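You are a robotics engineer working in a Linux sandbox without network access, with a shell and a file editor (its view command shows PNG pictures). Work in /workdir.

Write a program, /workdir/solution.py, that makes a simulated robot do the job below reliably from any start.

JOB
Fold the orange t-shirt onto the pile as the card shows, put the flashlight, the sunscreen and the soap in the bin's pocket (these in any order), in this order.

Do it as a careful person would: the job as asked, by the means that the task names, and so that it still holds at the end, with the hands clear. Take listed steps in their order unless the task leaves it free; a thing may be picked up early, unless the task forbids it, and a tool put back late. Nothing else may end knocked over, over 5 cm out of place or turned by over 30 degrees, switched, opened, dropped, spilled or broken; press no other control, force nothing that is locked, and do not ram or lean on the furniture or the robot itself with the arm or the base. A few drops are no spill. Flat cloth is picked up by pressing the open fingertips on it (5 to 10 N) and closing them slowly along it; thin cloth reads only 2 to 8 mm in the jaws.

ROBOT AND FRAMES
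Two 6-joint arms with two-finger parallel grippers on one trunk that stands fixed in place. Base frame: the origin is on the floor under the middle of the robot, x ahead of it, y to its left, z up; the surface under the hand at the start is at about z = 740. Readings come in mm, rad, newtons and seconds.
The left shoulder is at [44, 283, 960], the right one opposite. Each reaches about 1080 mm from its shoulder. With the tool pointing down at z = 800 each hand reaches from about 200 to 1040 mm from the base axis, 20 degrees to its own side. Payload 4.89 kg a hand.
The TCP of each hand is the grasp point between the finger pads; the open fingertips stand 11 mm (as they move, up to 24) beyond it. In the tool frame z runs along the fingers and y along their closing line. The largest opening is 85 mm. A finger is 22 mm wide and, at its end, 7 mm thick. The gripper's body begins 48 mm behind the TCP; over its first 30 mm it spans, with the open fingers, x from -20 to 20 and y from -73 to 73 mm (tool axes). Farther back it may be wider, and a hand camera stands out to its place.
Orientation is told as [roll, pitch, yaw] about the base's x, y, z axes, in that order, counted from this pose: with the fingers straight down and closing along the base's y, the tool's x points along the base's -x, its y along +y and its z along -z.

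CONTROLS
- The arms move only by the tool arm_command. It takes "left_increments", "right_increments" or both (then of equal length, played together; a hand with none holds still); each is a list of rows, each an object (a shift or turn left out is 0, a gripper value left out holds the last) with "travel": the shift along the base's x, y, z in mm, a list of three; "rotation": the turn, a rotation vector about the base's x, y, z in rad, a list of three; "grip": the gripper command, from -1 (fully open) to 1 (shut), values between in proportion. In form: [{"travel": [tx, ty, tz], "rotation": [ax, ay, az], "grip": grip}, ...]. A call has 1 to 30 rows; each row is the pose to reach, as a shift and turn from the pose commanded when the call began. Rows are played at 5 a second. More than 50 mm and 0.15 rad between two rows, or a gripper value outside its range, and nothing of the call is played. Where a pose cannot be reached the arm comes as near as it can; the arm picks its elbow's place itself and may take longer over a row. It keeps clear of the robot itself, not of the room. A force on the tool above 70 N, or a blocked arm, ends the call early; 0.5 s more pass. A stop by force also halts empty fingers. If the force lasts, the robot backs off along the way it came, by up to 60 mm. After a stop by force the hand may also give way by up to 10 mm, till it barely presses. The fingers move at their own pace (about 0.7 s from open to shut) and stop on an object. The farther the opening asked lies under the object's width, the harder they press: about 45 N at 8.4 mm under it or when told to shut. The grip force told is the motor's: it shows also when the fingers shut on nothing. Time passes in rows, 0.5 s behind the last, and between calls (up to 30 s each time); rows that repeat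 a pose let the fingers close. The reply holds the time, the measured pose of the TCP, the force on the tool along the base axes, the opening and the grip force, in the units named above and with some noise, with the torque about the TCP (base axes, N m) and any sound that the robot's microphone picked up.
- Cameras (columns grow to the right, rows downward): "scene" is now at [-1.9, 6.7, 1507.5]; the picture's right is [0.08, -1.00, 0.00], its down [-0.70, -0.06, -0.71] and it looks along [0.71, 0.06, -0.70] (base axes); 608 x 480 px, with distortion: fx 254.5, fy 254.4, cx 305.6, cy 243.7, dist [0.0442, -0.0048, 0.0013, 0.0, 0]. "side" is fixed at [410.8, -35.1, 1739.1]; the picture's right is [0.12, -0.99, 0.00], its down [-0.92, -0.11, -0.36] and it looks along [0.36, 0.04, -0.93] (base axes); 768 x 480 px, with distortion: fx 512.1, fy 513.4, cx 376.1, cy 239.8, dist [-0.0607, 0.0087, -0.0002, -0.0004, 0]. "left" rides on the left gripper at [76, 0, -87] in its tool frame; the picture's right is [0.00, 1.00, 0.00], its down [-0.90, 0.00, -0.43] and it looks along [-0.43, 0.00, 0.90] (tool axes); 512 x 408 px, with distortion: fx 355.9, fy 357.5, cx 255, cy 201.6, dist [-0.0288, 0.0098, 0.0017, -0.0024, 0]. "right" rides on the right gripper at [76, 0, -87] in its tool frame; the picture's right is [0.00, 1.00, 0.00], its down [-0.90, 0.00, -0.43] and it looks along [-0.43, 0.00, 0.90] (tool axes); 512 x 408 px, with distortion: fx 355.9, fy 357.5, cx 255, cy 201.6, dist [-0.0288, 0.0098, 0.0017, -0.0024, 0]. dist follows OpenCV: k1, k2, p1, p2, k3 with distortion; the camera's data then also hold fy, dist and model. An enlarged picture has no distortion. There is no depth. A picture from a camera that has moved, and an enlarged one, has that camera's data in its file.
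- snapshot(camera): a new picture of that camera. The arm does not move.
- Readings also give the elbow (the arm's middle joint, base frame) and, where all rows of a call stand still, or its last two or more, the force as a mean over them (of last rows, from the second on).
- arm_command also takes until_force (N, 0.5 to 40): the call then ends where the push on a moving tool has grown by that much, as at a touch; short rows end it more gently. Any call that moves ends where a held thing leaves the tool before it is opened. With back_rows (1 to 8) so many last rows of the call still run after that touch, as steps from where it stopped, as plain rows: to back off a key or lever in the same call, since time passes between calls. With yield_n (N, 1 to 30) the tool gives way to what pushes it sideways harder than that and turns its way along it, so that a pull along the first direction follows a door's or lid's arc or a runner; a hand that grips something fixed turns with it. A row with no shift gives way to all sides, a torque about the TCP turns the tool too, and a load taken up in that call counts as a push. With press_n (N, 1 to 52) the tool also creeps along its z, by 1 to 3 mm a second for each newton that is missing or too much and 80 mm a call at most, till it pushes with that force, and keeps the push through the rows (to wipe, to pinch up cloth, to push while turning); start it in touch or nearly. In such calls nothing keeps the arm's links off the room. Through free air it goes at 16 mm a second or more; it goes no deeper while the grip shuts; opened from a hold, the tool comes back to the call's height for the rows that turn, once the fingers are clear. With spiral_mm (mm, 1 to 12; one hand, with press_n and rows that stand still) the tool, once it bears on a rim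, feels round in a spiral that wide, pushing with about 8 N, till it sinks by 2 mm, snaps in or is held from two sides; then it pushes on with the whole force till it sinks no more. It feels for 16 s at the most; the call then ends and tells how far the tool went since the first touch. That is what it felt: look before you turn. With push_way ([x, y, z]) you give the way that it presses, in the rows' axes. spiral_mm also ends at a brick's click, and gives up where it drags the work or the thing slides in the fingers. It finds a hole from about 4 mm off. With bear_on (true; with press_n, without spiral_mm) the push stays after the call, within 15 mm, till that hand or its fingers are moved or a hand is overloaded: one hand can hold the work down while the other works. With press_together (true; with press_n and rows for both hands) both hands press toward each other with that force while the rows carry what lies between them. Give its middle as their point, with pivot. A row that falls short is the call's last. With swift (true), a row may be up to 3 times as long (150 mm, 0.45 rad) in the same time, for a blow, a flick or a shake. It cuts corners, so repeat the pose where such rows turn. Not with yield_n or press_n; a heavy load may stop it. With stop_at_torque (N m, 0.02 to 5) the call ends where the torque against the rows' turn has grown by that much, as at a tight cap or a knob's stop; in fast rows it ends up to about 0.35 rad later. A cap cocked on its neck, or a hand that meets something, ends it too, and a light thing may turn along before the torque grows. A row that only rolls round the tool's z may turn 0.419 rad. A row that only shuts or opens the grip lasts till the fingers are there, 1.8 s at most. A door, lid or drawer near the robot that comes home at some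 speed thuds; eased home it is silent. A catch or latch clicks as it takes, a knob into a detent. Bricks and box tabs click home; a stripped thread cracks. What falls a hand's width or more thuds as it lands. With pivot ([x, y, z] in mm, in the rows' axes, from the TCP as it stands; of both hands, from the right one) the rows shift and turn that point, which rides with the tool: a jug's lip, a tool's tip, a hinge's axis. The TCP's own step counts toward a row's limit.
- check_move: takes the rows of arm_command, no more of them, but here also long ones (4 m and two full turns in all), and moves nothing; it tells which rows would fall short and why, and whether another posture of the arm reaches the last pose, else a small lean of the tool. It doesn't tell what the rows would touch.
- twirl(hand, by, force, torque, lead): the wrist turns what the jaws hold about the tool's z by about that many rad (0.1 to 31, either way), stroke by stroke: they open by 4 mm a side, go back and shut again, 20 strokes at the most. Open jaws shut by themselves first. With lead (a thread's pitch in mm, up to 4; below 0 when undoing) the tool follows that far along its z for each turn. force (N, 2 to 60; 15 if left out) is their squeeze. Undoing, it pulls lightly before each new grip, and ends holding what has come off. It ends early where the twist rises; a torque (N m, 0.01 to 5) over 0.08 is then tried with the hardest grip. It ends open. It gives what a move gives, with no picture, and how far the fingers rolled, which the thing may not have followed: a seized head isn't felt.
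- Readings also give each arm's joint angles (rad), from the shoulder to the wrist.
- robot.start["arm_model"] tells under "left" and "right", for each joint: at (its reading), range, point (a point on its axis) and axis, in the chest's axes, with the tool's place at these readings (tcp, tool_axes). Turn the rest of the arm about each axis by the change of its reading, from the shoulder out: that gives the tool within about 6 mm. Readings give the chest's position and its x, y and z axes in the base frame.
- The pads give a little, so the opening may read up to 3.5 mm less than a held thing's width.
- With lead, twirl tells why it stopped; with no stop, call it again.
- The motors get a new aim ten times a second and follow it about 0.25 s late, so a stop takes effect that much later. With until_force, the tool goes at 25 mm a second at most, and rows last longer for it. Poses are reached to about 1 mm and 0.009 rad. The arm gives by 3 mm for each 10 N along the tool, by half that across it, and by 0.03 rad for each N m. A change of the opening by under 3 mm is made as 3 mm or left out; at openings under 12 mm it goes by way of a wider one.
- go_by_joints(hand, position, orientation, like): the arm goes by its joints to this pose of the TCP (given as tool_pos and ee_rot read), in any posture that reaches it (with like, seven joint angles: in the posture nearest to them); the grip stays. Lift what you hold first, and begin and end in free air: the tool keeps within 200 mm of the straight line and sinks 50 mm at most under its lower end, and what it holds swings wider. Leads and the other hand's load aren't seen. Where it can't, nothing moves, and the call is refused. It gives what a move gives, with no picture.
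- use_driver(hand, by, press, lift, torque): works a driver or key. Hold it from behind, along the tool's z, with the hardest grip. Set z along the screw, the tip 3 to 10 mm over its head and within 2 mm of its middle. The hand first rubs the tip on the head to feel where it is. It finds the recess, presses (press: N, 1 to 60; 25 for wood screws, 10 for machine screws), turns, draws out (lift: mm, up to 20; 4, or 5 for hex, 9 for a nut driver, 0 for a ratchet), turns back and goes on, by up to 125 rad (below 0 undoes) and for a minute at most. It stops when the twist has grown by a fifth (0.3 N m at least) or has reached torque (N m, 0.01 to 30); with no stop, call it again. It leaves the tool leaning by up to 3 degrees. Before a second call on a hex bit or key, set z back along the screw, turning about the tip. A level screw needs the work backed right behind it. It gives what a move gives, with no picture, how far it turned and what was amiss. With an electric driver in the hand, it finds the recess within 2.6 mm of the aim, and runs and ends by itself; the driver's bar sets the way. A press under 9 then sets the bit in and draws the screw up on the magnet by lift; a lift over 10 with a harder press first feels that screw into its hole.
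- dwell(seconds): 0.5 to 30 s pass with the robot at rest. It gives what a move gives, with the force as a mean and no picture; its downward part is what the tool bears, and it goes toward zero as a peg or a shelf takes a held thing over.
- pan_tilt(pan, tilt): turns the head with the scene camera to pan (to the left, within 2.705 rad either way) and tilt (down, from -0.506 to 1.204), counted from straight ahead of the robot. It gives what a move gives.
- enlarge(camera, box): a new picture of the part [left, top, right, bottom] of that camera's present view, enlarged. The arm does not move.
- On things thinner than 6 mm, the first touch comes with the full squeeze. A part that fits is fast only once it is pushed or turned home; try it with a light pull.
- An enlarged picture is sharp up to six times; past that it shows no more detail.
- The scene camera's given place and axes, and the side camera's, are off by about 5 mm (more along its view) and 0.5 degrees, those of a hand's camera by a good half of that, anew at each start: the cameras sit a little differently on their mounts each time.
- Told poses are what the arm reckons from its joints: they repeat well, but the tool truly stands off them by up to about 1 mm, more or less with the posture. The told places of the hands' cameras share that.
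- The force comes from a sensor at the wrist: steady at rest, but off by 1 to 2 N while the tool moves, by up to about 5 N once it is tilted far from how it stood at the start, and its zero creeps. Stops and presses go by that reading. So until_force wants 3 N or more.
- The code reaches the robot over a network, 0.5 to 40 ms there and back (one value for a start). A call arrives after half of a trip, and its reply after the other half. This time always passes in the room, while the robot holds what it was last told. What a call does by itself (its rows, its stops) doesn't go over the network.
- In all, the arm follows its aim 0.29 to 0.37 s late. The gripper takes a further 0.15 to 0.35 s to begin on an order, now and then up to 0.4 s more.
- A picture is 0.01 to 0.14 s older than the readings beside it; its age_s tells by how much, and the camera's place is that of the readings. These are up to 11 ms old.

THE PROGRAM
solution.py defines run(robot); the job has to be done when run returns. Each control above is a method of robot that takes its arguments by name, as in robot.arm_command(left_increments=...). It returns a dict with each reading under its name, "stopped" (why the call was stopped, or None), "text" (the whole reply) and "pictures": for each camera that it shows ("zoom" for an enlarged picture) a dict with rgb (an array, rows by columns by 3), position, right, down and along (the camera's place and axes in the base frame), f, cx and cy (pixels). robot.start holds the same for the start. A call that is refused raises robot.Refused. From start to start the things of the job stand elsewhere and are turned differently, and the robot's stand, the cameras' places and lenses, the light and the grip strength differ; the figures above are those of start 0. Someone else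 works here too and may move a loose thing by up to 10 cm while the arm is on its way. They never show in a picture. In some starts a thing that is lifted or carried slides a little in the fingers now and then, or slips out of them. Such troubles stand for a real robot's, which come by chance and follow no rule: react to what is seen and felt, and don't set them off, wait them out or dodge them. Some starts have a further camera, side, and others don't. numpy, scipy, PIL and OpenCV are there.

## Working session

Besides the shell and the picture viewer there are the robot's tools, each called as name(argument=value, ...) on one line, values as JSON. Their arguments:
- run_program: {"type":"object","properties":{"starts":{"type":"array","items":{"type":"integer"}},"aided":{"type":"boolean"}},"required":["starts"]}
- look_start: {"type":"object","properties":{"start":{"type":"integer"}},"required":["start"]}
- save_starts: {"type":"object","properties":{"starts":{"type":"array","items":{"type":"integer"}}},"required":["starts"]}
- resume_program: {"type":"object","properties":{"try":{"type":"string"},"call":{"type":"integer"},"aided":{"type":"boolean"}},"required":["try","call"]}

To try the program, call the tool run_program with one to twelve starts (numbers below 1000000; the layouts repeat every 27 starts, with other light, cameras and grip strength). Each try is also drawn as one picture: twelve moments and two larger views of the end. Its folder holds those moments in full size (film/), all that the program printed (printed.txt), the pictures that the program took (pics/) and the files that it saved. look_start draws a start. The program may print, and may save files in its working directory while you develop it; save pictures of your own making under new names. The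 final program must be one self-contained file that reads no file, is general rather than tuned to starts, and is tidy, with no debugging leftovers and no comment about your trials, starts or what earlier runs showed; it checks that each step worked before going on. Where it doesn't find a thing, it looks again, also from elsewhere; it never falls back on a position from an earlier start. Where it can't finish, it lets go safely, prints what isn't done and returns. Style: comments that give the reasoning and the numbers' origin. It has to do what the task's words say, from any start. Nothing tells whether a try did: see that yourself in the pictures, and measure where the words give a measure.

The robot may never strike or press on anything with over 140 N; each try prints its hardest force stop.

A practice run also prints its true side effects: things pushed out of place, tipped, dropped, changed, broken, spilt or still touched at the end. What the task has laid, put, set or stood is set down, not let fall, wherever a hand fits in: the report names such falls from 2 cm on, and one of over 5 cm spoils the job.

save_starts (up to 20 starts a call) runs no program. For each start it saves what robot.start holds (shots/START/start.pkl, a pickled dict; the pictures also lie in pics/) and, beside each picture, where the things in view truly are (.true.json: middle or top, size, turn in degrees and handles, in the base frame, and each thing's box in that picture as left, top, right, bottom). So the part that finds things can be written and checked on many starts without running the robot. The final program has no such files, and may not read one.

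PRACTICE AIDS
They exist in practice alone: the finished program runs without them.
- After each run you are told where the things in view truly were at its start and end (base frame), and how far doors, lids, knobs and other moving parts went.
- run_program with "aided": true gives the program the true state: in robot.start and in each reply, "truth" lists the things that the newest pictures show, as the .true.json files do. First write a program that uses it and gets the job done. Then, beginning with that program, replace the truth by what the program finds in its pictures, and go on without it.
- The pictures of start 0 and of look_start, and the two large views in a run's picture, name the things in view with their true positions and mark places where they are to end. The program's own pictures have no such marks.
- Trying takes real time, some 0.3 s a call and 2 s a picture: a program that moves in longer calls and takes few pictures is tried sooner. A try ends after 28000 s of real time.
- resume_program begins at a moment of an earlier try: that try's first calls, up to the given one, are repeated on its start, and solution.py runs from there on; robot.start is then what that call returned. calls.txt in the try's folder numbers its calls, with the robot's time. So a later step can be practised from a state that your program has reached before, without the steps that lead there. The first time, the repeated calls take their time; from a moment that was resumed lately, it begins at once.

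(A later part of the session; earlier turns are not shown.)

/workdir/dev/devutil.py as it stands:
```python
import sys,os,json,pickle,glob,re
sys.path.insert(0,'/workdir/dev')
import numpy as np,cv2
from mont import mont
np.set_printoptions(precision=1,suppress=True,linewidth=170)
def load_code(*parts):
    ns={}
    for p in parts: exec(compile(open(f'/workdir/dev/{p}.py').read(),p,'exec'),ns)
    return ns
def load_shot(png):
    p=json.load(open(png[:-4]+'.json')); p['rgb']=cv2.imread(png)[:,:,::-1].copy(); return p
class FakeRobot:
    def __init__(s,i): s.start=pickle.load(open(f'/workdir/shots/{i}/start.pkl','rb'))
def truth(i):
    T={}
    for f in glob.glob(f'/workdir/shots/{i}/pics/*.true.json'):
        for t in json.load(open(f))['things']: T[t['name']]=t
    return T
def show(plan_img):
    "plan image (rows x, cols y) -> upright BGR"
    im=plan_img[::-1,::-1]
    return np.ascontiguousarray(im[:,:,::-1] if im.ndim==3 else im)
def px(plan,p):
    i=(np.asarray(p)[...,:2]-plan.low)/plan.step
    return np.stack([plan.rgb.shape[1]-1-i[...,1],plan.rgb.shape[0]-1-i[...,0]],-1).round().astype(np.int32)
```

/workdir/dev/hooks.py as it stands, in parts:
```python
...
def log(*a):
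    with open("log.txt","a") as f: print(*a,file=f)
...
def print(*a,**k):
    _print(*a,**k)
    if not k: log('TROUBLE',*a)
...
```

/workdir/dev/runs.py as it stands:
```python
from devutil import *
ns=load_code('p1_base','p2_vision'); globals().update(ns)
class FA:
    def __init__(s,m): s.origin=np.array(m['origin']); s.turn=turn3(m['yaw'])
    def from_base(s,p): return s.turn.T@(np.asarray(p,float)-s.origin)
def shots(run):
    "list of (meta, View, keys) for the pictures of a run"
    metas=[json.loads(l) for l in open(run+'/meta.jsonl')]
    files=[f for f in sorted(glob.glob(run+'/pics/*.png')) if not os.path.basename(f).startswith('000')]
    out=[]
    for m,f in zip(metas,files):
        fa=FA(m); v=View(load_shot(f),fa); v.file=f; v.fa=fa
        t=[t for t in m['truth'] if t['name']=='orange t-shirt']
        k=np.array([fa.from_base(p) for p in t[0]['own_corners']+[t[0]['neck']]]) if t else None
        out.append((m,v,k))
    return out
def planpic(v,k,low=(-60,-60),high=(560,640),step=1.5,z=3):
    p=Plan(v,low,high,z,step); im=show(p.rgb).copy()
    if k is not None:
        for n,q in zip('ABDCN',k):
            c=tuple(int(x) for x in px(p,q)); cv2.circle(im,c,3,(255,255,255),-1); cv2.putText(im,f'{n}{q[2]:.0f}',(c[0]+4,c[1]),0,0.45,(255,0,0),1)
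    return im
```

```bash
cd /workdir/dev; cat p5_items.py p6_run.py; cat hooks.py; cat mock.py; cat e14.py e13.py e11.py x.sh ed.py
```

```text
# ----------------------------------------------------------------------------------------------
# The small things
# ----------------------------------------------------------------------------------------------

POCKET, POCKET_FLOOR = vec(94.0, 252.0), 4.0       # its middle lies 148 mm in front of the bin's
# Each thing's place along the pocket, and its turn: 26, 84 and 90 mm in a row leave gaps of 10 to
# 16 mm. The soap keeps the flashlight, which may roll, off the standing sunscreen.
PLACES = {"sunscreen": (103.0, 0.0), "soap": (38.0, np.pi / 2), "flashlight": (-65.0, np.pi / 2)}
CARRY = RIM + 16                  # the height of a carried thing's underside
PINCH = 12.0                      # jaws asked this far under a thing's width press with their full 45 N


def gap(points, things):
    """How far these points keep from things that stand on the table or in the pocket, sideways or upward."""
    return min(np.maximum(thing.clearance(points), points[:, 2] - 1.15 * thing.height).min() for thing in things)


def outline_of(thing, z):
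    ring = thing.corners
    return np.column_stack([np.concatenate([np.linspace(a, b, 8) for a, b in zip(ring, np.roll(ring, 1, 0))]), [z] * 32])


class Packing(Work):
    @property
    def pocket(self):
        return Box(self.bin.place((-148, 0)), self.bin.yaw, POCKET)

    def in_pocket(self, thing):
        return self.pocket.clearance(thing.middle) < -8 and self.pocket.clearance(thing.corners).max() < 14

    def obstacles(self, things):
        """These things, the four walls of the pocket, and the rest of the bin with the shirts in it."""
        pocket, (x, y) = self.pocket, POCKET / 2 + 3
        walls = [((-x, 0), (6, BIN[1])), ((0, y), (2 * x, 6)), ((0, -y), (2 * x, 6)), ((x + 147, 0), (300, BIN[1]))]
        return [*things, Thing("pile", self.pile.middle, self.pile.yaw, PILE + 20, PILE_TOP + 45),
                *[Thing("bin", pocket.place(at), pocket.yaw, size, RIM) for at, size in walls]]

    def find_things(self):
        """Looks at the bin and to its right, and elsewhere for as long as something is not seen well."""
        things = {}
        for target, height, yaw in (((230, -290), 600, 0.0), ((330, -430), 480, 0.0), ((120, -400), 480, 0.5), ((150, -200), 420, 0.0)):
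            view = self.look(target, height, "right", yaw)
            self.set_bin(find_bin(view, self.pile.middle) or self.bin)
            for thing in filter(None, (find_thing(view, name, self.pile) for name in BODIES)):
                things[thing.name] = max(things.get(thing.name, thing), thing, key=lambda thing: thing.match)
            # In the pocket, its wall hides a part of them.
            if sum(thing.match > (0.3 if self.in_pocket(thing) else 0.6) for thing in things.values()) == len(BODIES):
                break
        return things

    def grips(self, thing):
        """Ways to hold the thing, the most upright first: how awkward each is, its pose, and the width in
        the jaws. The fingertips reach 45 mm down a tall thing, and nearly to the table beside a low one."""
        found = []
        for turn, width in ((0.0, thing.size[1]), (np.pi / 2, thing.size[0])):
            for yaw in wrap(thing.yaw + turn + vec(0, np.pi)) if width < 60 else ():
                # Flat faces allow a lean about the line between the pads, but hardly one across it.
                for tilt, cant in itertools.product(np.arange(-0.6, 0.61, 0.1), (0, 0.1, -0.1, 0.2, -0.2, 0.3, -0.3)):
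                    if abs(cant) < (0.35 if thing.name == "flashlight" else 0.15):
                        lean = turn2(yaw) @ (tilt, cant)
                        z = max(thing.height - 45, (9 if thing.name == "soap" else 5) + 11 * abs(np.sin(tilt)) + 30 * abs(cant))
                        found.append((abs(tilt) + 3 * abs(cant) + 0.03 * abs(yaw) + 0.1 * turn,
                                      Pose((*(thing.middle + 12 * lean), z), yaw, lean), width))
        return sorted(found, key=lambda grip: grip[0])

    def free_place(self, thing, others):
        """The thing as it is to lie in the pocket: at its own place, or where there is most room."""
        pocket, obstacles = self.pocket, self.obstacles(others)
        along, turn = PLACES[thing.name]
        places = [Thing(thing.name, pocket.place((0, y)), pocket.yaw + yaw, thing.size, thing.height)
                  for y in np.arange(-110, 111, 3.0) for yaw in (0.0, np.pi / 2)]
        return max(places, key=lambda place: min(gap(outline_of(place, 0), obstacles), 9) - 0.01 * (
            abs(pocket.local(place.middle)[1] - along) + 20 * abs(place.yaw - pocket.yaw - turn)))

    def plan(self, thing, others):
        """The hand, its pose at the thing and in the pocket, the width in its jaws, their opening, and the
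        room that all this leaves, counted up to 8 mm. None if no hand reaches."""
        place, obstacles, best = self.free_place(thing, others), self.obstacles(others), None
        score = -np.inf
        for hand in HANDS[::-1]:
            for awkward, grip, width in self.grips(thing):
                if 8 - 8 * awkward <= score + 1:
                    break
                if not self.arms.reaches(hand, grip.at + vec(0, 0, 1) * [[0], [95]], grip.yaw, grip.lean).all():
                    continue
                for turn in sorted(wrap(grip.yaw + place.yaw - thing.yaw + vec(0, np.pi)) - grip.yaw, key=abs):
                    put = Pose((*(place.middle + turn2(turn) @ (grip.at[:2] - thing.middle)), grip.at[2] + POCKET_FLOOR),
                               grip.yaw + turn, turn2(turn) @ grip.lean)
                    for opening in (width + 28, width + 18) if self.arms.reaches(hand, put.at, put.yaw, put.lean) else ():
                        room = min(gap(grip.hull(opening), obstacles), gap(put.hull(width + 8), obstacles), 8)
                        if room - 8 * awkward > score + 1:
                            best, score = (hand, grip, put, width, opening, room), room - 8 * awkward
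        return best

    def put_away(self, thing, others):
        arms = self.arms
        # Someone may move it while the hand is on its way, so it is seen anew from just above.
        for _ in range(5):
            plan = self.plan(thing, others)
            if plan is None or plan[-1] < -3:
                raise Trouble("no hand can get at the %s" % thing.name)
            hand, grip, put, width, opening, _ = plan
            hover = grip.moved(dz=95)
            if dist(arms.aim[hand].at, hover.at) < 12 and abs(arms.aim[hand].yaw - hover.yaw) < 0.2:
                break
            self.travel({hand: [(self.rise(hand, 150), opening), arms.nearest(hand, hover.to(z=max(150, hover.at[2])).at, hover.yaw, 0.9),
                                (hover, opening, 200), hover]})
            view = arms.picture(hand)
            thing = find_thing(view, thing.name, self.pile)
            if thing is None:
                raise Trouble("it is no longer where it was")
            others = [max(other, find_thing(view, other.name, self.pile) or other, key=lambda seen: min(seen.match, 0.7) + 0.01 * (seen is not other))
                      for other in others]
        else:
            raise Trouble("the %s is seen somewhere else each time" % thing.name)

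        arms.go(hand, (hover, opening), *[grip.to(z=thing.height + 15)] * 2)
        seen = find_thing(arms.picture(hand), thing.name, self.pile)
        if seen is None or dist(seen.middle, thing.middle) > 18:
            raise Trouble("the %s has been moved" % thing.name)
        if arms.go(hand, grip, until_force=5):
            raise Trouble("the fingers met something beside the %s" % thing.name)
        arms.go(hand, (grip, width - PINCH))
        self.check_grip(hand, thing, width)
        path = self.way(thing, grip, put, others)
        stopped = arms.go(hand, (path[0], None, 100), *path[1:], path[-1], speed=200)
        self.check_grip(hand, thing, width)
        if not stopped:
            arms.go(hand, put.moved(dz=-6), until_force=4)
        # The arm stops up to 6 mm late; what stands much higher rests on the rim or on another thing.
        if stopped or arms.aim[hand].at[2] > put.at[2] + 14:
            arms.go(hand, arms.aim[hand].to(z=path[0].at[2]), *path[-2::-1], speed=200)
            arms.go(hand, grip.moved(dz=-6), until_force=4)
            raise Trouble("the %s does not go into the pocket there" % thing.name)
        self.release(hand)

    def release(self, hand):
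        now = self.arms.aim[hand]
        self.arms.go(hand, (now, min(self.arms.opening(hand) + 9, 85.0)))
        self.arms.go(hand, now.moved(dz=25), now.moved(dz=95), speed=120)

    def check_grip(self, hand, thing, width):
        if self.arms.opening(hand) < width - PINCH + 3:
            raise Trouble("the %s is not in the fingers" % thing.name)

    def way(self, thing, grip, put, others):
        """The path that carries the thing over its place: low, and higher only if something tall is in the way."""
        obstacles = self.obstacles(others)
        beside = put.to(self.pocket.place((0, -POCKET[1] / 2 - 70)))
        for height, via in itertools.product((CARRY, 110.0), ([], [grip.towards(beside, 0.5).to(beside.at)])):
            path = [pose.to(z=grip.at[2] + height) for pose in (grip, *via, put)]
            steps = [a.towards(b, s) for a, b in zip(path, path[1:]) for s in np.linspace(0, 1, 20)]
            if all(gap(np.vstack([pose.hull(thing.size[1]), outline_of(Box(pose.at[:2], thing.yaw + pose.yaw - grip.yaw, thing.size), height)]),
                       obstacles) > 7 for pose in steps):
                break
        return path

    def pack(self):
        """Puts the things in the pocket. Returns the names of those that are not in it in the end."""
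        for attempt in range(10):
            things = self.find_things()
            todo = [thing for thing in things.values() if not self.in_pocket(thing)]
            if not todo or attempt == 9:
                return [name for name in BODIES if name not in things or things[name] in todo]
            # The tall sunscreen goes first, as it is most in the way.
            others = {thing: [other for other in things.values() if other is not thing] for thing in todo}
            thing = max(todo, key=lambda thing: (self.plan(thing, others[thing]) or [-99])[-1] + 0.1 * thing.height)
            try:
                self.put_away(thing, others[thing])
            except Trouble as trouble:
                print(trouble)
                for hand in HANDS:
                    if self.arms.aim[hand].at[2] < 200:
                        self.release(hand)


class Job(Folding, Packing):
    def do(self):
        """Returns what is left undone."""
        self.survey()
        undone = [] if self.fold_shirt() else ["the shirt is not folded neatly on the pile"]
        return undone + ["the %s is not in the pocket" % name for name in self.pack()]


def run(robot):
    job = Job(robot)
    try:
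        undone = job.do()
        job.travel({})
    except Trouble as trouble:
        undone = ["the work was broken off: %s" % trouble]
        job.recover()
    print("not done: " + "; ".join(undone) if undone else "done")
import time as _time, os as _os, re as _re, json as _json
np.set_printoptions(precision=1,suppress=True,linewidth=200)
_T0=_time.time(); _N=[0]; _TRUTH={}; _ARMS=[]
def log(*a):
    with open("log.txt","a") as f: print(*a,file=f)
def variant():
    m=_re.search(r'start(\d+)',_os.getcwd()); return int(m.group(1)) if m else 0
_call=Arms.call
def _logged(self,name,**args):
    rep=_call(self,name,**args); _N[0]+=1; _ARMS[:]=[self]
    tr=rep.get('truth') or []
    for t in tr: _TRUTH[t['name']]=t
    import sys
    f=sys._getframe(1); who=[]
    while f and f.f_code.co_name not in('run','<module>'):
        if f.f_code.co_name not in('play','move','go','call'): who.append(f.f_code.co_name)
        f=f.f_back
    s=f"[{_N[0]}] {name[:4]} {'<'.join(who[:3])} real={_time.time()-_T0:.0f} t={self.reply['t']:.1f}"
    for h in HANDS:
        if h+'_increments' in args:
            m=self.measured(h); s+=f" {h[0].upper()}{m.at.round()} y{m.yaw:.1f} l{np.linalg.norm(m.lean):.2f} F{self.force(h)} w{self.opening(h)}"
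    if rep['stopped']: s+=' STOP '+('touch' if 'as much as was asked' in rep['stopped'] else rep['stopped'][:150])
    if 'fall' in rep['text'] or 'short' in rep['text'] or 'sound' in rep['text']: s+=' TEXT '+' | '.join(l.replace('hand out of reach, approached as far as the arm can','') for l in rep['text'].split('\n') if 'fall' in l or 'short' in l or 'sound' in l)[:200]
    log(s)
    if rep.get('pictures'):
        meta={'n':_N[0],'t':self.reply['t'],'who':who,'cam':list(rep['pictures'])[0],'origin':self.origin.tolist(),'yaw':float(self.yaw),'wall':float(self.wall),'truth':tr,
              'hands':{h:self.measured(h).at.tolist() for h in HANDS},'open':{h:self.opening(h) for h in HANDS}}
        with open('meta.jsonl','a') as f: f.write(_json.dumps(meta)+'\n')
        if any(t['name']=='orange t-shirt' for t in tr): log('   TRUTH',keys().round().tolist(),_TRUTH['orange t-shirt']['lies_open'],_TRUTH['orange t-shirt']['top_z']-740)
    return rep
Arms.call=_logged
def keys():
    t=_TRUTH['orange t-shirt']; return np.array([_ARMS[0].from_base(p) for p in t['own_corners']+[t['neck']]])


_run=run
def run(robot):
    import traceback
    try: main(robot)
    except Exception: log(traceback.format_exc()[-900:])
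_print=print
def print(*a,**k):
    _print(*a,**k)
    if not k: log('TROUBLE',*a)
def resumed(robot,run,bulk={}):
    "a Work set up as in an earlier try"
    import pickle
    s=int(_re.search(r'start(\d+)',run).group(1))
    st=pickle.load(open(f'/workdir/shots/{s%27}/start.pkl','rb'))
    for k in ('arm_model','chest position'):
        if k not in robot.start: robot.start[k]=st[k]
    if 'left_tool_pos' not in robot.start: robot.start.update(robot.dwell(seconds=0.5))
    m=_json.loads(open(f'/workdir/runs/{run}/meta.jsonl').readlines()[-1])
    b=_re.search(r'bin \[ *(\S+) +(\S+) *\] (\S+)',open(f'/workdir/runs/{run}/log.txt').read())
    w=Job(robot); w.arms.set_frame(m['origin'],m['yaw']); w.arms.wall=m['wall']
    w.bin=Box([float(b.group(1)),float(b.group(2))],float(b.group(3)),BIN); w.bulk=dict(bulk); w.pile=Box(w.bin.place((53,0)),w.bin.yaw,PILE)
    log('frame',w.arms.origin,'bin',w.bin.middle,w.bin.yaw,'resumed',run,[w.arms.aim[h].yaw for h in HANDS])
    return w

def _wrap(cls,name,after):
    f=getattr(cls,name)
    def g(*a,**k):
        r=f(*a,**k); after(r,*a,**k); return r
    setattr(cls,name,staticmethod(g) if isinstance(cls.__dict__.get(name),staticmethod) else g)
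_wrap(Cloth,'body',lambda r,c,*y,**k:log('  body',r[0].middle,round(r[0].yaw,2),'fit15 %.2f fit30 %.2f'%(np.mean(abs(r[1])<15),np.mean(abs(r[1])<30)),'print',c.print_shows,'area',c.area))
_wrap(Cloth,'tip',lambda r,c,s:log('  tip',r[0],r[1],'to keys',np.linalg.norm(keys()[:,:2]-r[0],axis=1).round() if _TRUTH else ''))
_wrap(Box,'around',lambda r,*a:log('  box',r.middle,round(r.yaw,3),r.size))
_wrap(Folding,'collar_end',lambda r,v,f:log('  collar',np.array(r),f.place(r)))
_wrap(Work,'survey',lambda r,w:log('frame',w.arms.origin,w.arms.yaw,'wall',w.arms.wall,'bin',w.bin.middle,w.bin.yaw))
_fs=fold_setback
def fold_setback(v,p):
    r=_fs(v,p); t=_TRUTH.get('orange t-shirt'); log('  setback',r,t and np.sort(p.local([_ARMS[0].from_base(c) for c in t['corners']])[:,0])+114.5); return r
_wrap(Folding,'is_neat',lambda r,w:log('  misfit',r))
_wrap(Cloth,'lie',lambda r,c:log('  lie',c.area,r and (r.middle,round(r.yaw,2))))
_ft=find_thing
def find_thing(v,n,p):
    r=_ft(v,n,p); t=_TRUTH.get(n)
    if r: log('  thing',n,r.middle,round(np.degrees(r.yaw)),int(r.height),round(r.match,2),t and _ARMS[0].from_base(t['centre']))
    return r
_hf=hanging_fold
def hanging_fold(*a):
    r=_hf(*a); log('  hanging',round(r[0],1),round(r[1]*HOLD,1)); return r
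_rl=relief
def relief(*a):
    r=_rl(*a); log('  relief',len(r),np.percentile(r,(50,95,99))); return r
"whole program on a kinematic robot with scripted shapes"
import sys,traceback,time
from dry import *
import layouts
def mock(s,verbose=False):
    ns=load(); g=type('G',(),ns); Box=ns['Box']; vec=ns['vec']; heading=ns['heading']
    A0,b,T=layouts.arms_for(s)
    r=Robot(s,None); w=ns['Folding'](r) if 'Job' not in ns else ns['Job'](r); A=w.arms
    A.set_frame(A0.origin,A0.yaw); A.wall=A0.wall; w.bin=Box(b.middle,b.yaw,ns['BIN']); w.pile=Box(w.bin.place((53,0)),b.yaw,ns['PILE'])
    half=[(0,153),(257,152),(243,195),(333,245),(396,128),(441,49),(428,0)]; shirt=np.array(half+[(v,-u) for v,u in half[-2::-1]],float)
    strip=np.array([(0,91),(413,91),(441,49),(428,0),(441,-49),(413,-91),(0,-91)],float)
    st={'n':{}}
    def shape():
        f=sys._getframe(2); who=f.f_code.co_name; k=st['n'][who]=st['n'].get(who,-1)+1
        if who=='find_shirt': who='take_hem'; k=0 if k==0 else 3
        elif who=='take_hem': k=2
        elif who=='take_lowest': who='take_hem'; k=1
        if who=='take_hem':
            if k==3: return np.array([(150,200),(340,250),(330,330),(160,320)])
            c=A.from_base(T['orange t-shirt']['centre'])[:2]
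            return [c+np.array([(-90,-70),(100,-80),(20,120),(-100,30)]),np.array([(95,60),(200,150),(240,430),(100,250)]),np.array([(250,40),(350,470),(200,350),(60,160)])][k%3]
        if who=='lay_out': return Box((-90,210),0,(0,0)).place(shirt)
        if who=='spread': return Box(st['slide']-406*heading(0.14),0.14,(0,0)).place(shirt)
        if who=='shift': return st['frame'].place(np.maximum(shirt,(-1,-91)) if st['n'].get('fold_in',-1)>=0 else shirt)
        if who=='fold_in': return st['frame'].place(np.maximum(shirt,(-1,-91)) if k==0 else strip)
        if who=='overhang': return Box(st['slide']-(220,0)).place(strip) if k==0 else Box(st['slide'],0,(225,188)).corners
        if who=='fold_in_half': return Box(st['top']-(115,0),0,(225,188)).corners
        if who=='is_neat': return Box(w.pile.middle,w.pile.yaw,(225,188)).corners
    def init(c,view,z=3.):
        c.plan=ns['Plan'](view,(-160,-460),(600,720),z); m=np.zeros(c.plan.seen.shape,np.uint8)
        cv2.fillPoly(m,[((shape()-c.plan.low)/2)[:,::-1].round().astype(np.int32)],1); c.mask=m>0; c.area=m.sum()*4; c.print_shows=sys._getframe(1).f_code.co_name=='is_neat'; c.print=w.pile.place([(-30,0)]); c.whole=True
        c.points=c.plan.xy[c.mask]; c.outline=c.plan.outline(c.mask)
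    ns['Cloth'].__init__=init
    sl=ns['Work'].slide
    def slide(self,fr,*k,**kk): 
        r=sl(self,fr,*k,**kk)
        if not r: bad.append('NOSLIDE%s'%fr[-1].middle.round()); return r
        st['slide']=fr[-1].middle; st['frame']=fr[-1] if fr[-1].middle[0]<400 else Box(st['slide']-406*heading(0.14),0.14); return r
    ns['Work'].slide=slide
    def ce(v,f): st['top']=f.place((232,-10)); return (232,-10)
    ns['Folding'].collar_end=staticmethod(ce); ns['find_pile']=lambda *a:w.pile.corners
    seq=iter([25,-25,-8,5]*9); ns['fold_setback']=lambda *a:next(seq); ns['PATIENCE']=1; ns['hanging_fold']=lambda *a:(6,0.12); ns['relief']=lambda *a:np.array([20,25.]); msgs=[]; ns['print']=lambda *a,**k:print(*a,**k) if k else msgs.append(str(a))
    play=ns['Arms'].play; bad=[]
    def checked(self,rows,**o):
        who=[f.name for f in traceback.extract_stack()[:-1] if f.name not in('move','go','carry','mock','<module>')][-4:]
        for i in range(len(next(iter(rows.values())))):
            p={h:rows[h][i][0] if h in rows else self.aim[h] for h in ns['HANDS']}
            rm=self.room('left',p['left'],p['right'])
            if rm<-5 and verbose: print(i,round(rm),[(p[h].at.round(),round(p[h].yaw,1),p[h].lean) for h in p])
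            if rm<-5: bad.append('ROOM '+'/'.join(who[-3:])+str(round(rm,-1)))
            for h in rows:
                self.STRETCH=815
                if not self.reaches(h,p[h].at,p[h].yaw,p[h].lean): bad.append('/'.join(who[-3:])+':'+h[0])
                self.STRETCH=803
        return play(self,rows,**o)
    ns['Arms'].play=checked
    t=time.time()
    try: res=str(w.fold_shirt())+' '.join(msgs)
    except Exception as e: res=' '.join(f.name for f in traceback.extract_tb(e.__traceback__)[1:])+': '+repr(e)
    L=open('log.txt').read()
    print(s,res,'t=%.0f'%r.st['t'],'cpu %.1f'%(time.time()-t),'turns',L.count('carry<turn_in'),'touch',L.count('touch<slide'),' '.join(sorted(set(bad))).replace('fold_shirt/','').replace('travel/travel','tr'))
    if verbose: print(L)
if __name__=='__main__':
    for s in (map(int,sys.argv[1].split(',')) if len(sys.argv)>1 else range(27)): mock(s,len(sys.argv)>2)
PATIENCE=400.0
def main(robot): _run(robot)
VAR={0:dict(gain=0.0),1:dict(z2=36.0),2:dict(),3:dict(gain=0.0,z2=48.0,sweep2=55.0),5:dict(),7:dict(),14:dict(),17:dict(z1=24.0),
     6:dict(),11:dict(gain=0.0,z1=36.0),12:dict(z2=36.0,sweep2=35.0),21:dict(gain=0.0)}
PATIENCE=420.0
_mf=Folding.misfit; _CNT=[0]
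def _misfit(w):
    r=_mf(w); _CNT[0]+=1
    return 99 if _CNT[0]==1 else min(r,0)
Folding.misfit=_misfit
def main(robot):
    P.update(VAR.get(variant(),{})); log(P)
    job=Job(robot); job.survey(); job.fold_shirt()
def _tr(w,name):
    t=_TRUTH.get(name)
    return (w.arms.from_base(t['centre']).round().tolist(),t['yaw'],t['tilt']) if t else None
_ft=find_thing
def find_thing(v,n,p):
    r=_ft(v,n,p); t=_TRUTH.get(n)
    log('  thing',n,r and (r.middle,round(np.degrees(r.yaw)),int(r.height),round(r.match,2)),t and (_ARMS[0].from_base(t['centre']),t['yaw'],t['tilt'])); return r
_wrap(Packing,'plan',lambda r,w,t,o:log('  plan',t.name,r and (r[0],r[1].at,round(r[1].yaw,2),r[1].lean,r[2].at,round(r[2].yaw,2),r[3:])))
def main(robot):
    w=Packing(robot); w.survey(); print('left out',w.pack())
    log('FINAL',[(n,w.pocket.local(_tr(w,n)[0]),_tr(w,n)) for n in BODIES if n in _TRUTH])
#!/bin/bash
# experiment = parts + logging hooks + the script on stdin
cd /workdir; cat dev/p1_base.py dev/p2_vision.py dev/p3_work.py dev/p[4-9]_*.py dev/hooks.py - 2>/dev/null > solution.py; python3 -m py_compile solution.py
def sub(f,a,b):
    s=open(f).read(); assert s.count(a)==1,(f,s.count(a),a); open(f,'w').write(s.replace(a,b))
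def between(f,a,b,new):
    s=open(f).read(); i=s.index(a); j=s.index(b,i); open(f,'w').write(s[:i]+new+s[j:])
```

```bash
cd /workdir/runs; ls | tail -15; ls 022_start52; grep -l "not in the fingers\|has been moved\|no longer where" */log.txt | wc -l; grep -h "TROUBLE" 0{16,17,18,19,20,21,22}*/log.txt | sed 's/\[.*\]//' | sort | uniq -c | sort -rn | head -40; cat ../dev/it5.py
```

```text
021_start5
021_start6
021_start7
022_start40
022_start41
022_start42
022_start43
022_start45
022_start46
022_start47
022_start48
022_start49
022_start51
022_start52
022_start53
calls.txt
film
film.png
log.txt
meta.jsonl
pics
printed.txt
solution.py
6
     18 TROUBLE the shirt on the pile is not neat enough; folding it again
     17 TROUBLE the right hand cannot get at the shirt; starting again
     11 TROUBLE the shirt lies face up; starting again
     11 TROUBLE not done: the shirt is not folded neatly on the pile
     10 TROUBLE done
      9 TROUBLE the hands cannot slide the shirt there
      7 TROUBLE the left hand has no hold of the shirt; starting again
      7 TROUBLE no hand can get at the flashlight
      6 TROUBLE the soap does not go into the pocket there
      6 TROUBLE the left hand cannot get at the shirt; starting again
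      4 TROUBLE the shirt does not lie flat; starting again
      4 TROUBLE the shirt does not lie face down with its hem nearest; starting again
      4 TROUBLE the fingers met something beside the sunscreen
      3 TROUBLE the soap has been moved
      3 TROUBLE the sides will not stay in
      3 TROUBLE the shirt will not slide to the table's edge; starting again
      3 TROUBLE the hem is not to be found; starting again
      3 TROUBLE no hand can get at the sunscreen
      2 TROUBLE the sunscreen is not in the fingers
      2 TROUBLE the shirt will not slide to the table's edge
      2 TROUBLE the shirt has slid off the table; starting again
      2 TROUBLE the right hand has no hold of the shirt
      2 TROUBLE the left hand cannot get at the shirt
      2 TROUBLE the fingers met something beside the soap
      2 TROUBLE not done: the shirt is not folded neatly on the pile; the soap is not in the pocket; the flashlight is not in the pocket
      1 TROUBLE the sunscreen does not go into the pocket there
      1 TROUBLE the soap is not in the fingers
      1 TROUBLE the sides will not stay in; starting again
      1 TROUBLE the shirt has lost its shape; starting again
      1 TROUBLE the left hand has no hold of the shirt
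      1 TROUBLE the hands cannot slide the shirt there; starting again
      1 TROUBLE the folded shirt measures ; starting again
      1 TROUBLE the flashlight does not go into the pocket there
      1 TROUBLE the fingers met nothing
      1 TROUBLE not done: the sunscreen is not in the pocket; the soap is not in the pocket; the flashlight is not in the pocket
      1 TROUBLE folding a side: the left hand has no hold of the shirt
from runs import *
import sys
for s in eval(sys.argv[2]):
    S=shots(f'/workdir/runs/{sys.argv[1]}_start{s}'); o=[]
    T=truth(s%27); p=T["bin's pocket"]; m,v,k=S[-1]; fa=v.fa
    pk=Box(fa.from_base(p['top'])[:2],wrap(np.radians(p['yaw'])-m['yaw'],np.pi))
    for m,v,k in S[2:]:
        if 'find_things' in m['who']:
            b=find_bin(v,pk.place((201,0))); o.append(None if b is None else (pk.local(b.place((-148,0))).round().astype(int).tolist(),round(np.degrees(b.yaw-pk.yaw),1)))
    t=[t for t in S[-1][0]['truth']]
    print(s,o[:2],'cam',S[2][1].position.round(),{x['name'][:3]:pk.local(fa.from_base(x['centre'])).round().astype(int).tolist() for x in t if x['name'] in BODIES})
```

```bash
cd /workdir/runs; grep -c "put_away" */log.txt | awk -F: '$2>0' | wc -l; grep "not in the fingers\|does not go into\|met something beside\|no hand can get at the \(so\|su\|fl\)" */log.txt | cut -c1-120 | sort | uniq -c; cat 022_start52/printed.txt | tail -20
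```

```text
36
      2 020_start5/log.txt:TROUBLE the fingers met something beside the soap
      6 020_start5/log.txt:TROUBLE the soap does not go into the pocket there
      7 020_start7/log.txt:TROUBLE no hand can get at the flashlight
      1 020_start7/log.txt:TROUBLE the flashlight does not go into the pocket there
      1 022_start45/log.txt:TROUBLE the soap is not in the fingers
      1 022_start47/log.txt:TROUBLE the sunscreen is not in the fingers
      3 022_start52/log.txt:TROUBLE no hand can get at the sunscreen
      4 022_start52/log.txt:TROUBLE the fingers met something beside the sunscreen
      1 022_start52/log.txt:TROUBLE the sunscreen does not go into the pocket there
      1 022_start52/log.txt:TROUBLE the sunscreen is not in the fingers
the sunscreen is not in the fingers
the sunscreen does not go into the pocket there
the fingers met something beside the sunscreen
no hand can get at the sunscreen
the fingers met something beside the sunscreen
no hand can get at the sunscreen
no hand can get at the sunscreen
the fingers met something beside the sunscreen
the fingers met something beside the sunscreen
not done: the sunscreen is not in the pocket; the soap is not in the pocket; the flashlight is not in the pocket
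```

```bash
cd /workdir/runs; for s in 45 47 52; do echo == $s; grep -n "put_away\|TROUBLE\|release" 022_start$s/log.txt | grep -B8 -A14 "not in the fingers" | cut -c1-230 | head -40; done
```

```text
== 45
213:[141] arm_ release<put_away<pack real=2371 t=272.1 R[ 132. -202.  104.] y-1.6 l0.00 F[ 0.1 -0.3  1.3] w34.5
221:[144] arm_ travel<travel<put_away real=2378 t=276.7 R[ 141. -482.  104.] y-1.1 l0.00 F[ 0.8 -0.4  1.3] w80.4
222:[145] snap picture<put_away<pack real=2379 t=276.7
225:[146] arm_ put_away<pack<do real=2381 t=278.4 R[ 138. -478.   43.] y-1.1 l0.00 F[-0.1 -0.4  1.2] w80.4
226:[147] snap picture<put_away<pack real=2382 t=278.4
229:[148] arm_ put_away<pack<do real=2384 t=280.5 R[ 138. -478.    9.] y-1.1 l0.00 F[ 0.2 -0.2  1.2] w80.4
230:[149] arm_ put_away<pack<do real=2386 t=282.0 R[ 138. -478.    9.] y-1.1 l0.00 F[-0.1 -0.4  2. ] w51.9
231:[150] arm_ put_away<pack<do real=2389 t=283.9 R[ 137. -419.   61.] y-0.7 l0.00 F[-0.2 -0.7  0.8] w40.5 STOP stopped in row 7 (right hand): the held thing left the tool; the commanded pose is now the measured one
232:TROUBLE the soap is not in the fingers
233:[151] arm_ release<pack<do real=2390 t=285.2 R[ 137. -419.   61.] y-0.7 l0.00 F[-0.2 -0.8  0.6] w49.2
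234:[152] arm_ release<pack<do real=2391 t=286.9 R[ 136. -419.  155.] y-0.7 l0.00 F[ 0.5 -0.9  0. ] w49.2
242:[155] arm_ travel<travel<put_away real=2399 t=292.1 R[ 138. -466.  104.] y-1.0 l0.00 F[-0.3 -0.3  0.5] w80.4
243:[156] snap picture<put_away<pack real=2400 t=292.1
246:[157] arm_ put_away<pack<do real=2402 t=293.8 R[ 135. -463.   43.] y-1.0 l0.00 F[ 0.2 -0.6  0.1] w80.4
247:[158] snap picture<put_away<pack real=2403 t=293.8
250:[159] arm_ put_away<pack<do real=2405 t=295.9 R[ 135. -463.    9.] y-1.0 l0.00 F[ 0.3 -0.9  0.9] w80.4
251:[160] arm_ put_away<pack<do real=2407 t=297.4 R[ 135. -463.    9.] y-1.0 l0.00 F[ 0.3 -1.3  1.4] w51.9
252:[161] arm_ put_away<pack<do real=2415 t=302.9 R[ 132. -103.   61.] y1.6 l0.01 F[0.1 0.2 0.3] w51.9
253:[162] arm_ put_away<pack<do real=2420 t=305.8 R[ 132. -103.   13.] y1.6 l0.00 F[ 0.1 -0.3  2.4] w51.9 STOP touch
254:[163] arm_ release<put_away<pack real=2423 t=307.1 R[ 132. -103.   13.] y1.6 l0.00 F[0.  0.  1.1] w61.2
255:[164] arm_ release<put_away<pack real=2425 t=308.8 R[ 132. -103.  108.] y1.6 l0.00 F[ 0.6 -0.4  0.3] w61.2
264:TROUBLE done
== 47
287:TROUBLE the hem is not to be found; starting again
295:[204] arm_ travel<travel<put_away real=3671 t=410.6 R[ 393. -462.  144.] y0.4 l0.10 F[ 0.2  0.5 -0.5] w54.3
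296:[205] snap picture<put_away<pack real=3672 t=410.6
299:[206] arm_ put_away<pack<do real=3674 t=411.9 R[ 390. -460.  109.] y0.4 l0.10 F[-0.3  0.4  0.2] w54.3
300:[207] snap picture<put_away<pack real=3675 t=411.9
303:[208] arm_ put_away<pack<do real=3678 t=415.1 R[ 390. -460.   49.] y0.4 l0.11 F[-0.1  0.6  0.5] w54.3
304:[209] arm_ put_away<pack<do real=3680 t=416.5 R[ 390. -460.   49.] y0.4 l0.11 F[-0.1  0.3  0.6] w26.0
305:[210] arm_ put_away<pack<do real=3682 t=418.2 R[ 334. -447.  101.] y0.4 l0.10 F[-0.1  0.7  0.1] w14.4 STOP stopped in row 5 (right hand): the held thing left the tool; the commanded pose is now the measured one
306:TROUBLE the sunscreen is not in the fingers
307:[211] arm_ release<pack<do real=3684 t=419.4 R[ 334. -447.  101.] y0.4 l0.10 F[-0.2  0.6  0. ] w23.2
308:[212] arm_ release<pack<do real=3685 t=421.1 R[ 334. -447.  196.] y0.4 l0.10 F[-0.1  0.2  0.2] w23.2
316:[215] arm_ travel<travel<put_away real=3693 t=425.7 R[ 398. -458.  144.] y0.6 l0.10 F[-0.2  0.   0. ] w54.0
317:[216] snap picture<put_away<pack real=3694 t=425.7
320:[217] arm_ put_away<pack<do real=3696 t=427.0 R[ 396. -454.  109.] y0.6 l0.10 F[-0.4  0.6 -0.1] w54.0
321:[218] snap picture<put_away<pack real=3697 t=427.0
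324:[219] arm_ put_away<pack<do real=3701 t=430.2 R[ 396. -454.   49.] y0.6 l0.10 F[-0.2  0.8  0.4] w54.0
325:[220] arm_ put_away<pack<do real=3703 t=431.6 R[ 396. -454.   49.] y0.6 l0.10 F[-0.2  0.9  0.5] w26.0
326:[221] arm_ put_away<pack<do real=3710 t=435.8 R[  94. -117.  101.] y0.3 l0.10 F[ 0.2  0.4 -0.6] w26.0
327:[222] arm_ put_away<pack<do real=3716 t=438.7 R[  95. -117.   53.] y0.3 l0.10 F[0.3 1.  0.3] w26.0 STOP touch
328:[223] arm_ release<put_away<pack real=3718 t=439.9 R[  95. -117.   53.] y0.3 l0.10 F[ 0.1  0.6 -0.1] w35.1
329:[224] arm_ release<put_away<pack real=3720 t=441.5 R[  95. -117.  147.] y0.3 l0.10 F[-0.3  0.6 -0.2] w35.1
337:[227] arm_ travel<travel<put_away real=3726 t=445.9 R[ 230. -469.  100.] y1.4 l0.00 F[-0.6  0.7  0.6] w58.0
338:[228] snap picture<put_away<pack real=3727 t=445.9
== 52
169:[113] arm_ travel<travel<put_away real=2340 t=219.3 R[ 385. -404.  144.] y0.2 l0.10 F[-0.2 -0.4 -0.4] w54.0
170:[114] snap picture<put_away<pack real=2342 t=219.3
173:[115] arm_ put_away<pack<do real=2343 t=220.7 R[ 384. -403.  109.] y0.2 l0.10 F[ 0.  -0.8 -0.1] w54.0
174:[116] snap picture<put_away<pack real=2344 t=220.7
177:[117] arm_ put_away<pack<do real=2347 t=223.8 R[ 385. -403.   49.] y0.2 l0.10 F[-0.1 -0.7 -0.1] w54.0
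178:[118] arm_ put_away<pack<do real=2348 t=225.0 R[ 385. -403.   49.] y0.2 l0.10 F[ 0.2 -0.7  0.4] w26.0
179:[119] arm_ put_away<pack<do real=2351 t=227.1 R[ 238. -369.  102.] y0.1 l0.10 F[ 0.1 -0.3  0.2] w14.0 STOP stopped in row 7 (right hand): the held thing left the tool; the commanded pose is now the measured one
180:TROUBLE the sunscreen is not in the fingers
181:[120] arm_ release<pack<do real=2352 t=228.3 R[ 239. -369.  102.] y0.1 l0.10 F[ 0.4 -0.6  0.2] w23.2
182:[121] arm_ release<pack<do real=2354 t=229.9 R[ 238. -369.  197.] y0.1 l0.10 F[ 0.5 -0.4 -0.1] w23.2
190:[124] arm_ travel<travel<put_away real=2360 t=234.4 R[ 263. -387.  100.] y-0.2 l0.00 F[ 0.2 -0.1  0.4] w54.4
191:[125] snap picture<put_away<pack real=2361 t=234.4
195:[126] arm_ put_away<pack<do real=2363 t=235.8 R[ 262. -387.   59.] y-0.2 l0.00 F[ 0.4 -0.2  0.2] w54.4
196:[127] snap picture<put_away<pack real=2364 t=235.8
199:[128] arm_ put_away<pack<do real=2366 t=238.7 R[ 262. -387.    5.] y-0.2 l0.00 F[ 0.  -0.7  0.5] w54.4
200:[129] arm_ put_away<pack<do real=2369 t=240.1 R[ 262. -387.    5.] y-0.2 l0.00 F[ 0.2 -0.5  0.6] w26.0
201:[130] arm_ put_away<pack<do real=2389 t=244.2 R[ 98. -80.  57.] y-1.7 l0.01 F[-0.4 -0.8 -0.9] w26.0
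202:[131] arm_ put_away<pack<do real=2392 t=245.7 R[ 98. -80.  42.] y-1.7 l0.00 F[ 0.  -0.7  0.7] w26.0 STOP touch
203:[132] arm_ put_away<pack<do real=2400 t=249.1 R[ 262. -387.   57.] y-0.2 l0.01 F[-0.3 -0.  -0.6] w26.0
204:[133] arm_ put_away<pack<do real=2402 t=250.4 R[ 262. -387.   47.] y-0.2 l0.01 F[ 0.1 -0.2  0.8] w26.0 STOP touch
205:TROUBLE the sunscreen does not go into the pocket there
206:[134] arm_ release<pack<do real=2403 t=251.6 R[ 262. -387.   47.] y-0.2 l0.01 F[ 0.3 -0.3  0.4] w35.2
```

```bash
cd /workdir/runs; for s in 5 7; do echo == $s; grep -n "put_away\|TROUBLE\|release" 020_start$s/log.txt | grep -B8 -A6 "does not go into" | cut -c1-200 | head -20; done; cat ../dev/runs.py; cat ../dev/layouts.py | head -30; cat ../dev/dry.py
```

```text
== 5
260:[175] arm_ put_away<pack<do real=3435 t=334.9 R[ 168. -383.   42.] y0.3 l0.00 F[-0.1 -0.3 -0.3] w80.0
261:[176] snap picture<put_away<pack real=3436 t=334.9
264:[177] arm_ put_away<pack<do real=3437 t=337.0 R[ 169. -383.    8.] y0.3 l0.00 F[-0.7  0.1 -0.2] w80.0
265:[178] arm_ put_away<pack<do real=3438 t=338.4 R[ 169. -383.    8.] y0.3 l0.00 F[-1.1  0.4  0. ] w52.0
266:[179] arm_ put_away<pack<do real=3443 t=342.5 R[175. -29. 119.] y0.1 l0.00 F[-0.6 -0.2 -1.1] w52.0
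267:[180] arm_ put_away<pack<do real=3446 t=343.9 R[176. -29. 106.] y0.1 l0.00 F[-0.6  0.1  1. ] w52.0 STOP touch
268:[181] arm_ put_away<pack<do real=3449 t=346.8 R[ 169. -384.  119.] y0.3 l0.00 F[ 0.1  0.4 -1.2] w52.0
269:[182] arm_ put_away<pack<do real=3454 t=352.1 R[ 169. -384.    8.] y0.3 l0.00 F[0.6 0.6 0.5] w52.0 STOP touch
270:TROUBLE the soap does not go into the pocket there
271:[183] arm_ release<pack<do real=3455 t=353.1 R[ 169. -384.    8.] y0.3 l0.00 F[0.3 0.3 0.6] w60.7
272:[184] arm_ release<pack<do real=3457 t=354.7 R[ 169. -384.  104.] y0.3 l0.00 F[-0.1  0.7 -1.3] w61.2
280:[187] arm_ travel<travel<put_away real=3462 t=359.6 R[ 167. -387.  104.] y0.3 l0.00 F[-0.4 -0.3  0. ] w80.0
281:[188] snap picture<put_away<pack real=3463 t=359.6
285:[189] arm_ put_away<pack<do real=3464 t=361.3 R[ 170. -385.   42.] y0.3 l0.00 F[ 0.2  0.6 -0.6] w80.0
286:[190] snap picture<put_away<pack real=3465 t=361.3
289:[191] arm_ put_away<pack<do real=3467 t=363.4 R[ 170. -385.    9.] y0.3 l0.00 F[ 0.3  0.5 -0.4] w80.0
290:[192] arm_ put_away<pack<do real=3468 t=364.8 R[ 170. -385.    9.] y0.3 l0.00 F[0.4 0.5 0.1] w52.0
291:[193] arm_ put_away<pack<do real=3473 t=369.6 R[176. -29. 119.] y0.0 l0.00 F[ 0.1  0.1 -0.4] w52.0
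292:[194] arm_ put_away<pack<do real=3475 t=371.0 R[176. -30. 108.] y0.0 l0.00 F[0.4 0.7 0.5] w52.0 STOP touch
293:[195] arm_ put_away<pack<do real=3479 t=374.6 R[ 170. -384.  119.] y0.3 l0.00 F[-0.2  0.4 -0.6] w52.0
== 7
267:[173] arm_ put_away<pack<do real=3390 t=325.4 R[ 283. -451.   45.] y1.3 l0.01 F[-0.1 -0.   0.1] w58.3
268:[174] snap picture<put_away<pack real=3391 t=325.4
271:[175] arm_ put_away<pack<do real=3394 t=327.7 R[ 283. -452.    5.] y1.3 l0.01 F[ 0.1  0.5 -0.3] w58.3
272:[176] arm_ put_away<pack<do real=3397 t=329.9 R[ 283. -452.    5.] y1.3 l0.01 F[-0.   0.6 -0.1] w25.6
273:[177] arm_ put_away<pack<do real=3406 t=334.4 R[ 157. -274.  115.] y-0.1 l0.00 F[ 0.1 -0.2 -0.8] w25.6
274:[178] arm_ put_away<pack<do real=3414 t=338.4 R[ 157. -274.   40.] y-0.1 l0.00 F[ 0.1  0.1 -0.6] w25.9 STOP touch
275:[179] arm_ put_away<pack<do real=3421 t=341.9 R[ 283. -452.  115.] y1.2 l0.01 F[-0.1  0.3 -0.6] w25.6
276:[180] arm_ put_away<pack<do real=3430 t=347.2 R[ 283. -451.    6.] y1.2 l0.01 F[-0.   0.2 -0.8] w25.6 STOP touch
277:TROUBLE the flashlight does not go into the pocket there
278:[181] arm_ release<pack<do real=3432 t=348.4 R[ 283. -451.    7.] y1.2 l0.01 F[0.3 0.  0. ] w34.9
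279:[182] arm_ release<pack<do real=3434 t=350.1 R[ 283. -451.  102.] y1.2 l0.01 F[-0.2  0.2 -0.6] w34.9
287:TROUBLE no hand can get at the flashlight
294:TROUBLE no hand can get at the flashlight
301:TROUBLE no hand can get at the flashlight
308:TROUBLE no hand can get at the flashlight
from devutil import *
ns=load_code('p1_base','p2_vision'); globals().update(ns)
class FA:
    def __init__(s,m): s.origin=np.array(m['origin']); s.turn=turn3(m['yaw'])
    def from_base(s,p): return s.turn.T@(np.asarray(p,float)-s.origin)
def shots(run):
    "list of (meta, View, keys) for the pictures of a run"
    metas=[json.loads(l) for l in open(run+'/meta.jsonl')]
    files=[f for f in sorted(glob.glob(run+'/pics/*.png')) if not os.path.basename(f).startswith('000')]
    out=[]
    for m,f in zip(metas,files):
        fa=FA(m); v=View(load_shot(f),fa); v.file=f; v.fa=fa
        t=[t for t in m['truth'] if t['name']=='orange t-shirt']
        k=np.array([fa.from_base(p) for p in t[0]['own_corners']+[t[0]['neck']]]) if t else None
        out.append((m,v,k))
    return out
def planpic(v,k,low=(-60,-60),high=(560,640),step=1.5,z=3):
    p=Plan(v,low,high,z,step); im=show(p.rgb).copy()
    if k is not None:
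        for n,q in zip('ABDCN',k):
            c=tuple(int(x) for x in px(p,q)); cv2.circle(im,c,3,(255,255,255),-1); cv2.putText(im,f'{n}{q[2]:.0f}',(c[0]+4,c[1]),0,0.45,(255,0,0),1)
    return im
from runs import *
def layout(s):
    T=truth(s); p=T["bin's pocket"]; ty=np.radians(-45) if s%27==10 else 0.
    by=wrap(np.radians(p['yaw'])-ty,np.pi)+ty
    mid=vec(*p['top'][:2])+148*heading(by)
    box=Box(mid,by,BIN)
    return T,box,ty
def arms_for(s):
    T,box,ty=layout(s)
    r=FakeRobot(s); A=Arms(r)
    view=View(r.start['pictures']['scene'],A)
    pile=Box.around(find_pile(view,(-200,-1200),(1300,1200))).middle
    yaw,gap,_=find_edge(view,pile,angle(pile)+np.radians(np.arange(-40,40,1.0)),np.arange(220,450,3.0),(-250,450))
    _,right,_=find_edge(view,pile,[yaw+np.pi/2],np.arange(250,600,3.0),(-250,250))
    gap-=22
    o=pile-gap*heading(ty); n=perp(heading(ty)); o2=o+n*np.max((box.corners-o)@n)
    A.set_frame((*o2,740),ty); A.wall=TABLE_WIDTH-right-(o2-o)@n
    return A,Box((box.middle-o2)@turn2(ty),box.yaw-ty,BIN),T
if __name__=='__main__':
  for s in range(27):
    A,b,T=arms_for(s)
    print(s,'feet',A.foot['left'][:2].round(),A.foot['right'][:2].round(),'wall',round(A.wall),'bin',b.middle.round(),round(np.degrees(b.yaw)),'heap',A.from_base(T['orange t-shirt']['centre'])[:2].round())
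"kinematic dry run of solution.py with a fake robot: catches plain coding errors"
import sys,os,pickle,json,glob,numpy as np,cv2
from scipy.spatial.transform import Rotation as R
class Refused(Exception): pass
class Robot:
    Refused=Refused
    def __init__(s,i,pics):
        s.start=pickle.load(open(f'/workdir/shots/{i}/start.pkl','rb')); s.st={k:v for k,v in s.start.items() if k!='pictures'}; s.st.update(text='',stopped=None); s.pics=pics; s.n=0
    def rep(s,**k): return {**s.st,'pictures':{},**k}
    def arm_command(s,until_force=None,swift=False,**k):
        for h in ('left','right'):
            rows=k.get(h+'_increments')
            if not rows: continue
            assert len(rows)<=30
            last=np.zeros(3); lr=R.identity()
            for r in rows:
                t=np.array(r['travel']); q=R.from_rotvec(r['rotation']); m=3 if swift else 1
                assert np.linalg.norm(t-last)<=50*m and (q*lr.inv()).magnitude()<=0.15*m,('row too long',t-last,(q*lr.inv()).magnitude())
                last,lr=t,q
                if 'grip' in r: s.st[h+'_grip_width']=max(4.,42.5*(1-r['grip']))
            s.st[h+'_tool_pos']=(np.array(s.st[h+'_tool_pos'])+last*(0.5 if until_force else 1)).tolist()
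            s.st[h+'_ee_rot']=(lr*R.from_euler('xyz',s.st[h+'_ee_rot'])).as_euler('xyz').tolist()
        s.st['t']+=0.5+0.2*len(rows or k.get('left_increments'))
        return s.rep(stopped='as much as was asked' if until_force else None)
    def pan_tilt(s,**k): return s.rep()
    def dwell(s,**k): return s.rep()
    def snapshot(s,camera): return s.rep(pictures={camera:s.start['pictures'][camera]})
    def enlarge(s,camera,box): return s.rep(pictures={'zoom':s.start['pictures'][camera]})
def load():
    os.makedirs('/tmp/dry_start0',exist_ok=True); os.chdir('/tmp/dry_start0'); open('log.txt','w').close()
    ns={}; exec(compile(open('/workdir/solution.py').read(),'solution.py','exec'),ns); return ns
```

```bash
cd /workdir/runs; python3 - <<'E'
import glob,re
out=[]
for f in sorted(glob.glob('*/log.txt')):
    L=[l for l in open(f) if 'put_away<' in l and 'arm_' in l and 'travel' not in l and 'release' not in l]
    z=[(float(re.search(r'[LR]\[ *\S+ +\S+ +(\S+?) *\]',l).group(1)),float(re.search(r' w([\d.]+)',l).group(1)),'touch' in l,'left the tool' in l) for l in L]
    for i in range(2,len(z)):
        if z[i][2] and abs(z[i][1]-z[i-2][1])<5 and not z[i-2][2] and z[i-1][0]>z[i-2][0]+30: out.append((f[:-8],z[i][1],z[i][0]-z[i-2][0]-4))
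        if z[i][3]: print('slip',f,z[i],z[i-1])
print(len(out)); print([o for o in out if abs(o[2])>1.5])
E
```

```text
slip 020_start5/log.txt (118.0, 40.0, False, True) (111.0, 52.0, True, False)
slip 022_start45/log.txt (61.0, 40.5, False, True) (9.0, 51.9, False, False)
slip 022_start47/log.txt (101.0, 14.4, False, True) (49.0, 26.0, False, False)
slip 022_start52/log.txt (102.0, 14.0, False, True) (49.0, 26.0, False, False)
109
[('019_start10', 52.1, 4.0), ('019_start16', 51.9, 5.0), ('019_start20', 26.0, 3.0), ('020_start5', 52.0, 94.0), ('020_start5', 52.0, 95.0), ('020_start5', 52.0, 94.0), ('020_start5', 52.0, 94.0), ('020_start5', 52.0, 95.0), ('020_start5', 52.0, 98.0), ('020_start7', 25.9, 31.0), ('022_start40', 25.9, 6.0), ('022_start41', 52.0, 9.0), ('022_start45', 26.1, 4.0), ('022_start47', 25.6, 3.0), ('022_start47', 52.1, 7.0), ('022_start49', 25.5, 2.0), ('022_start52', 26.0, 33.0)]
```

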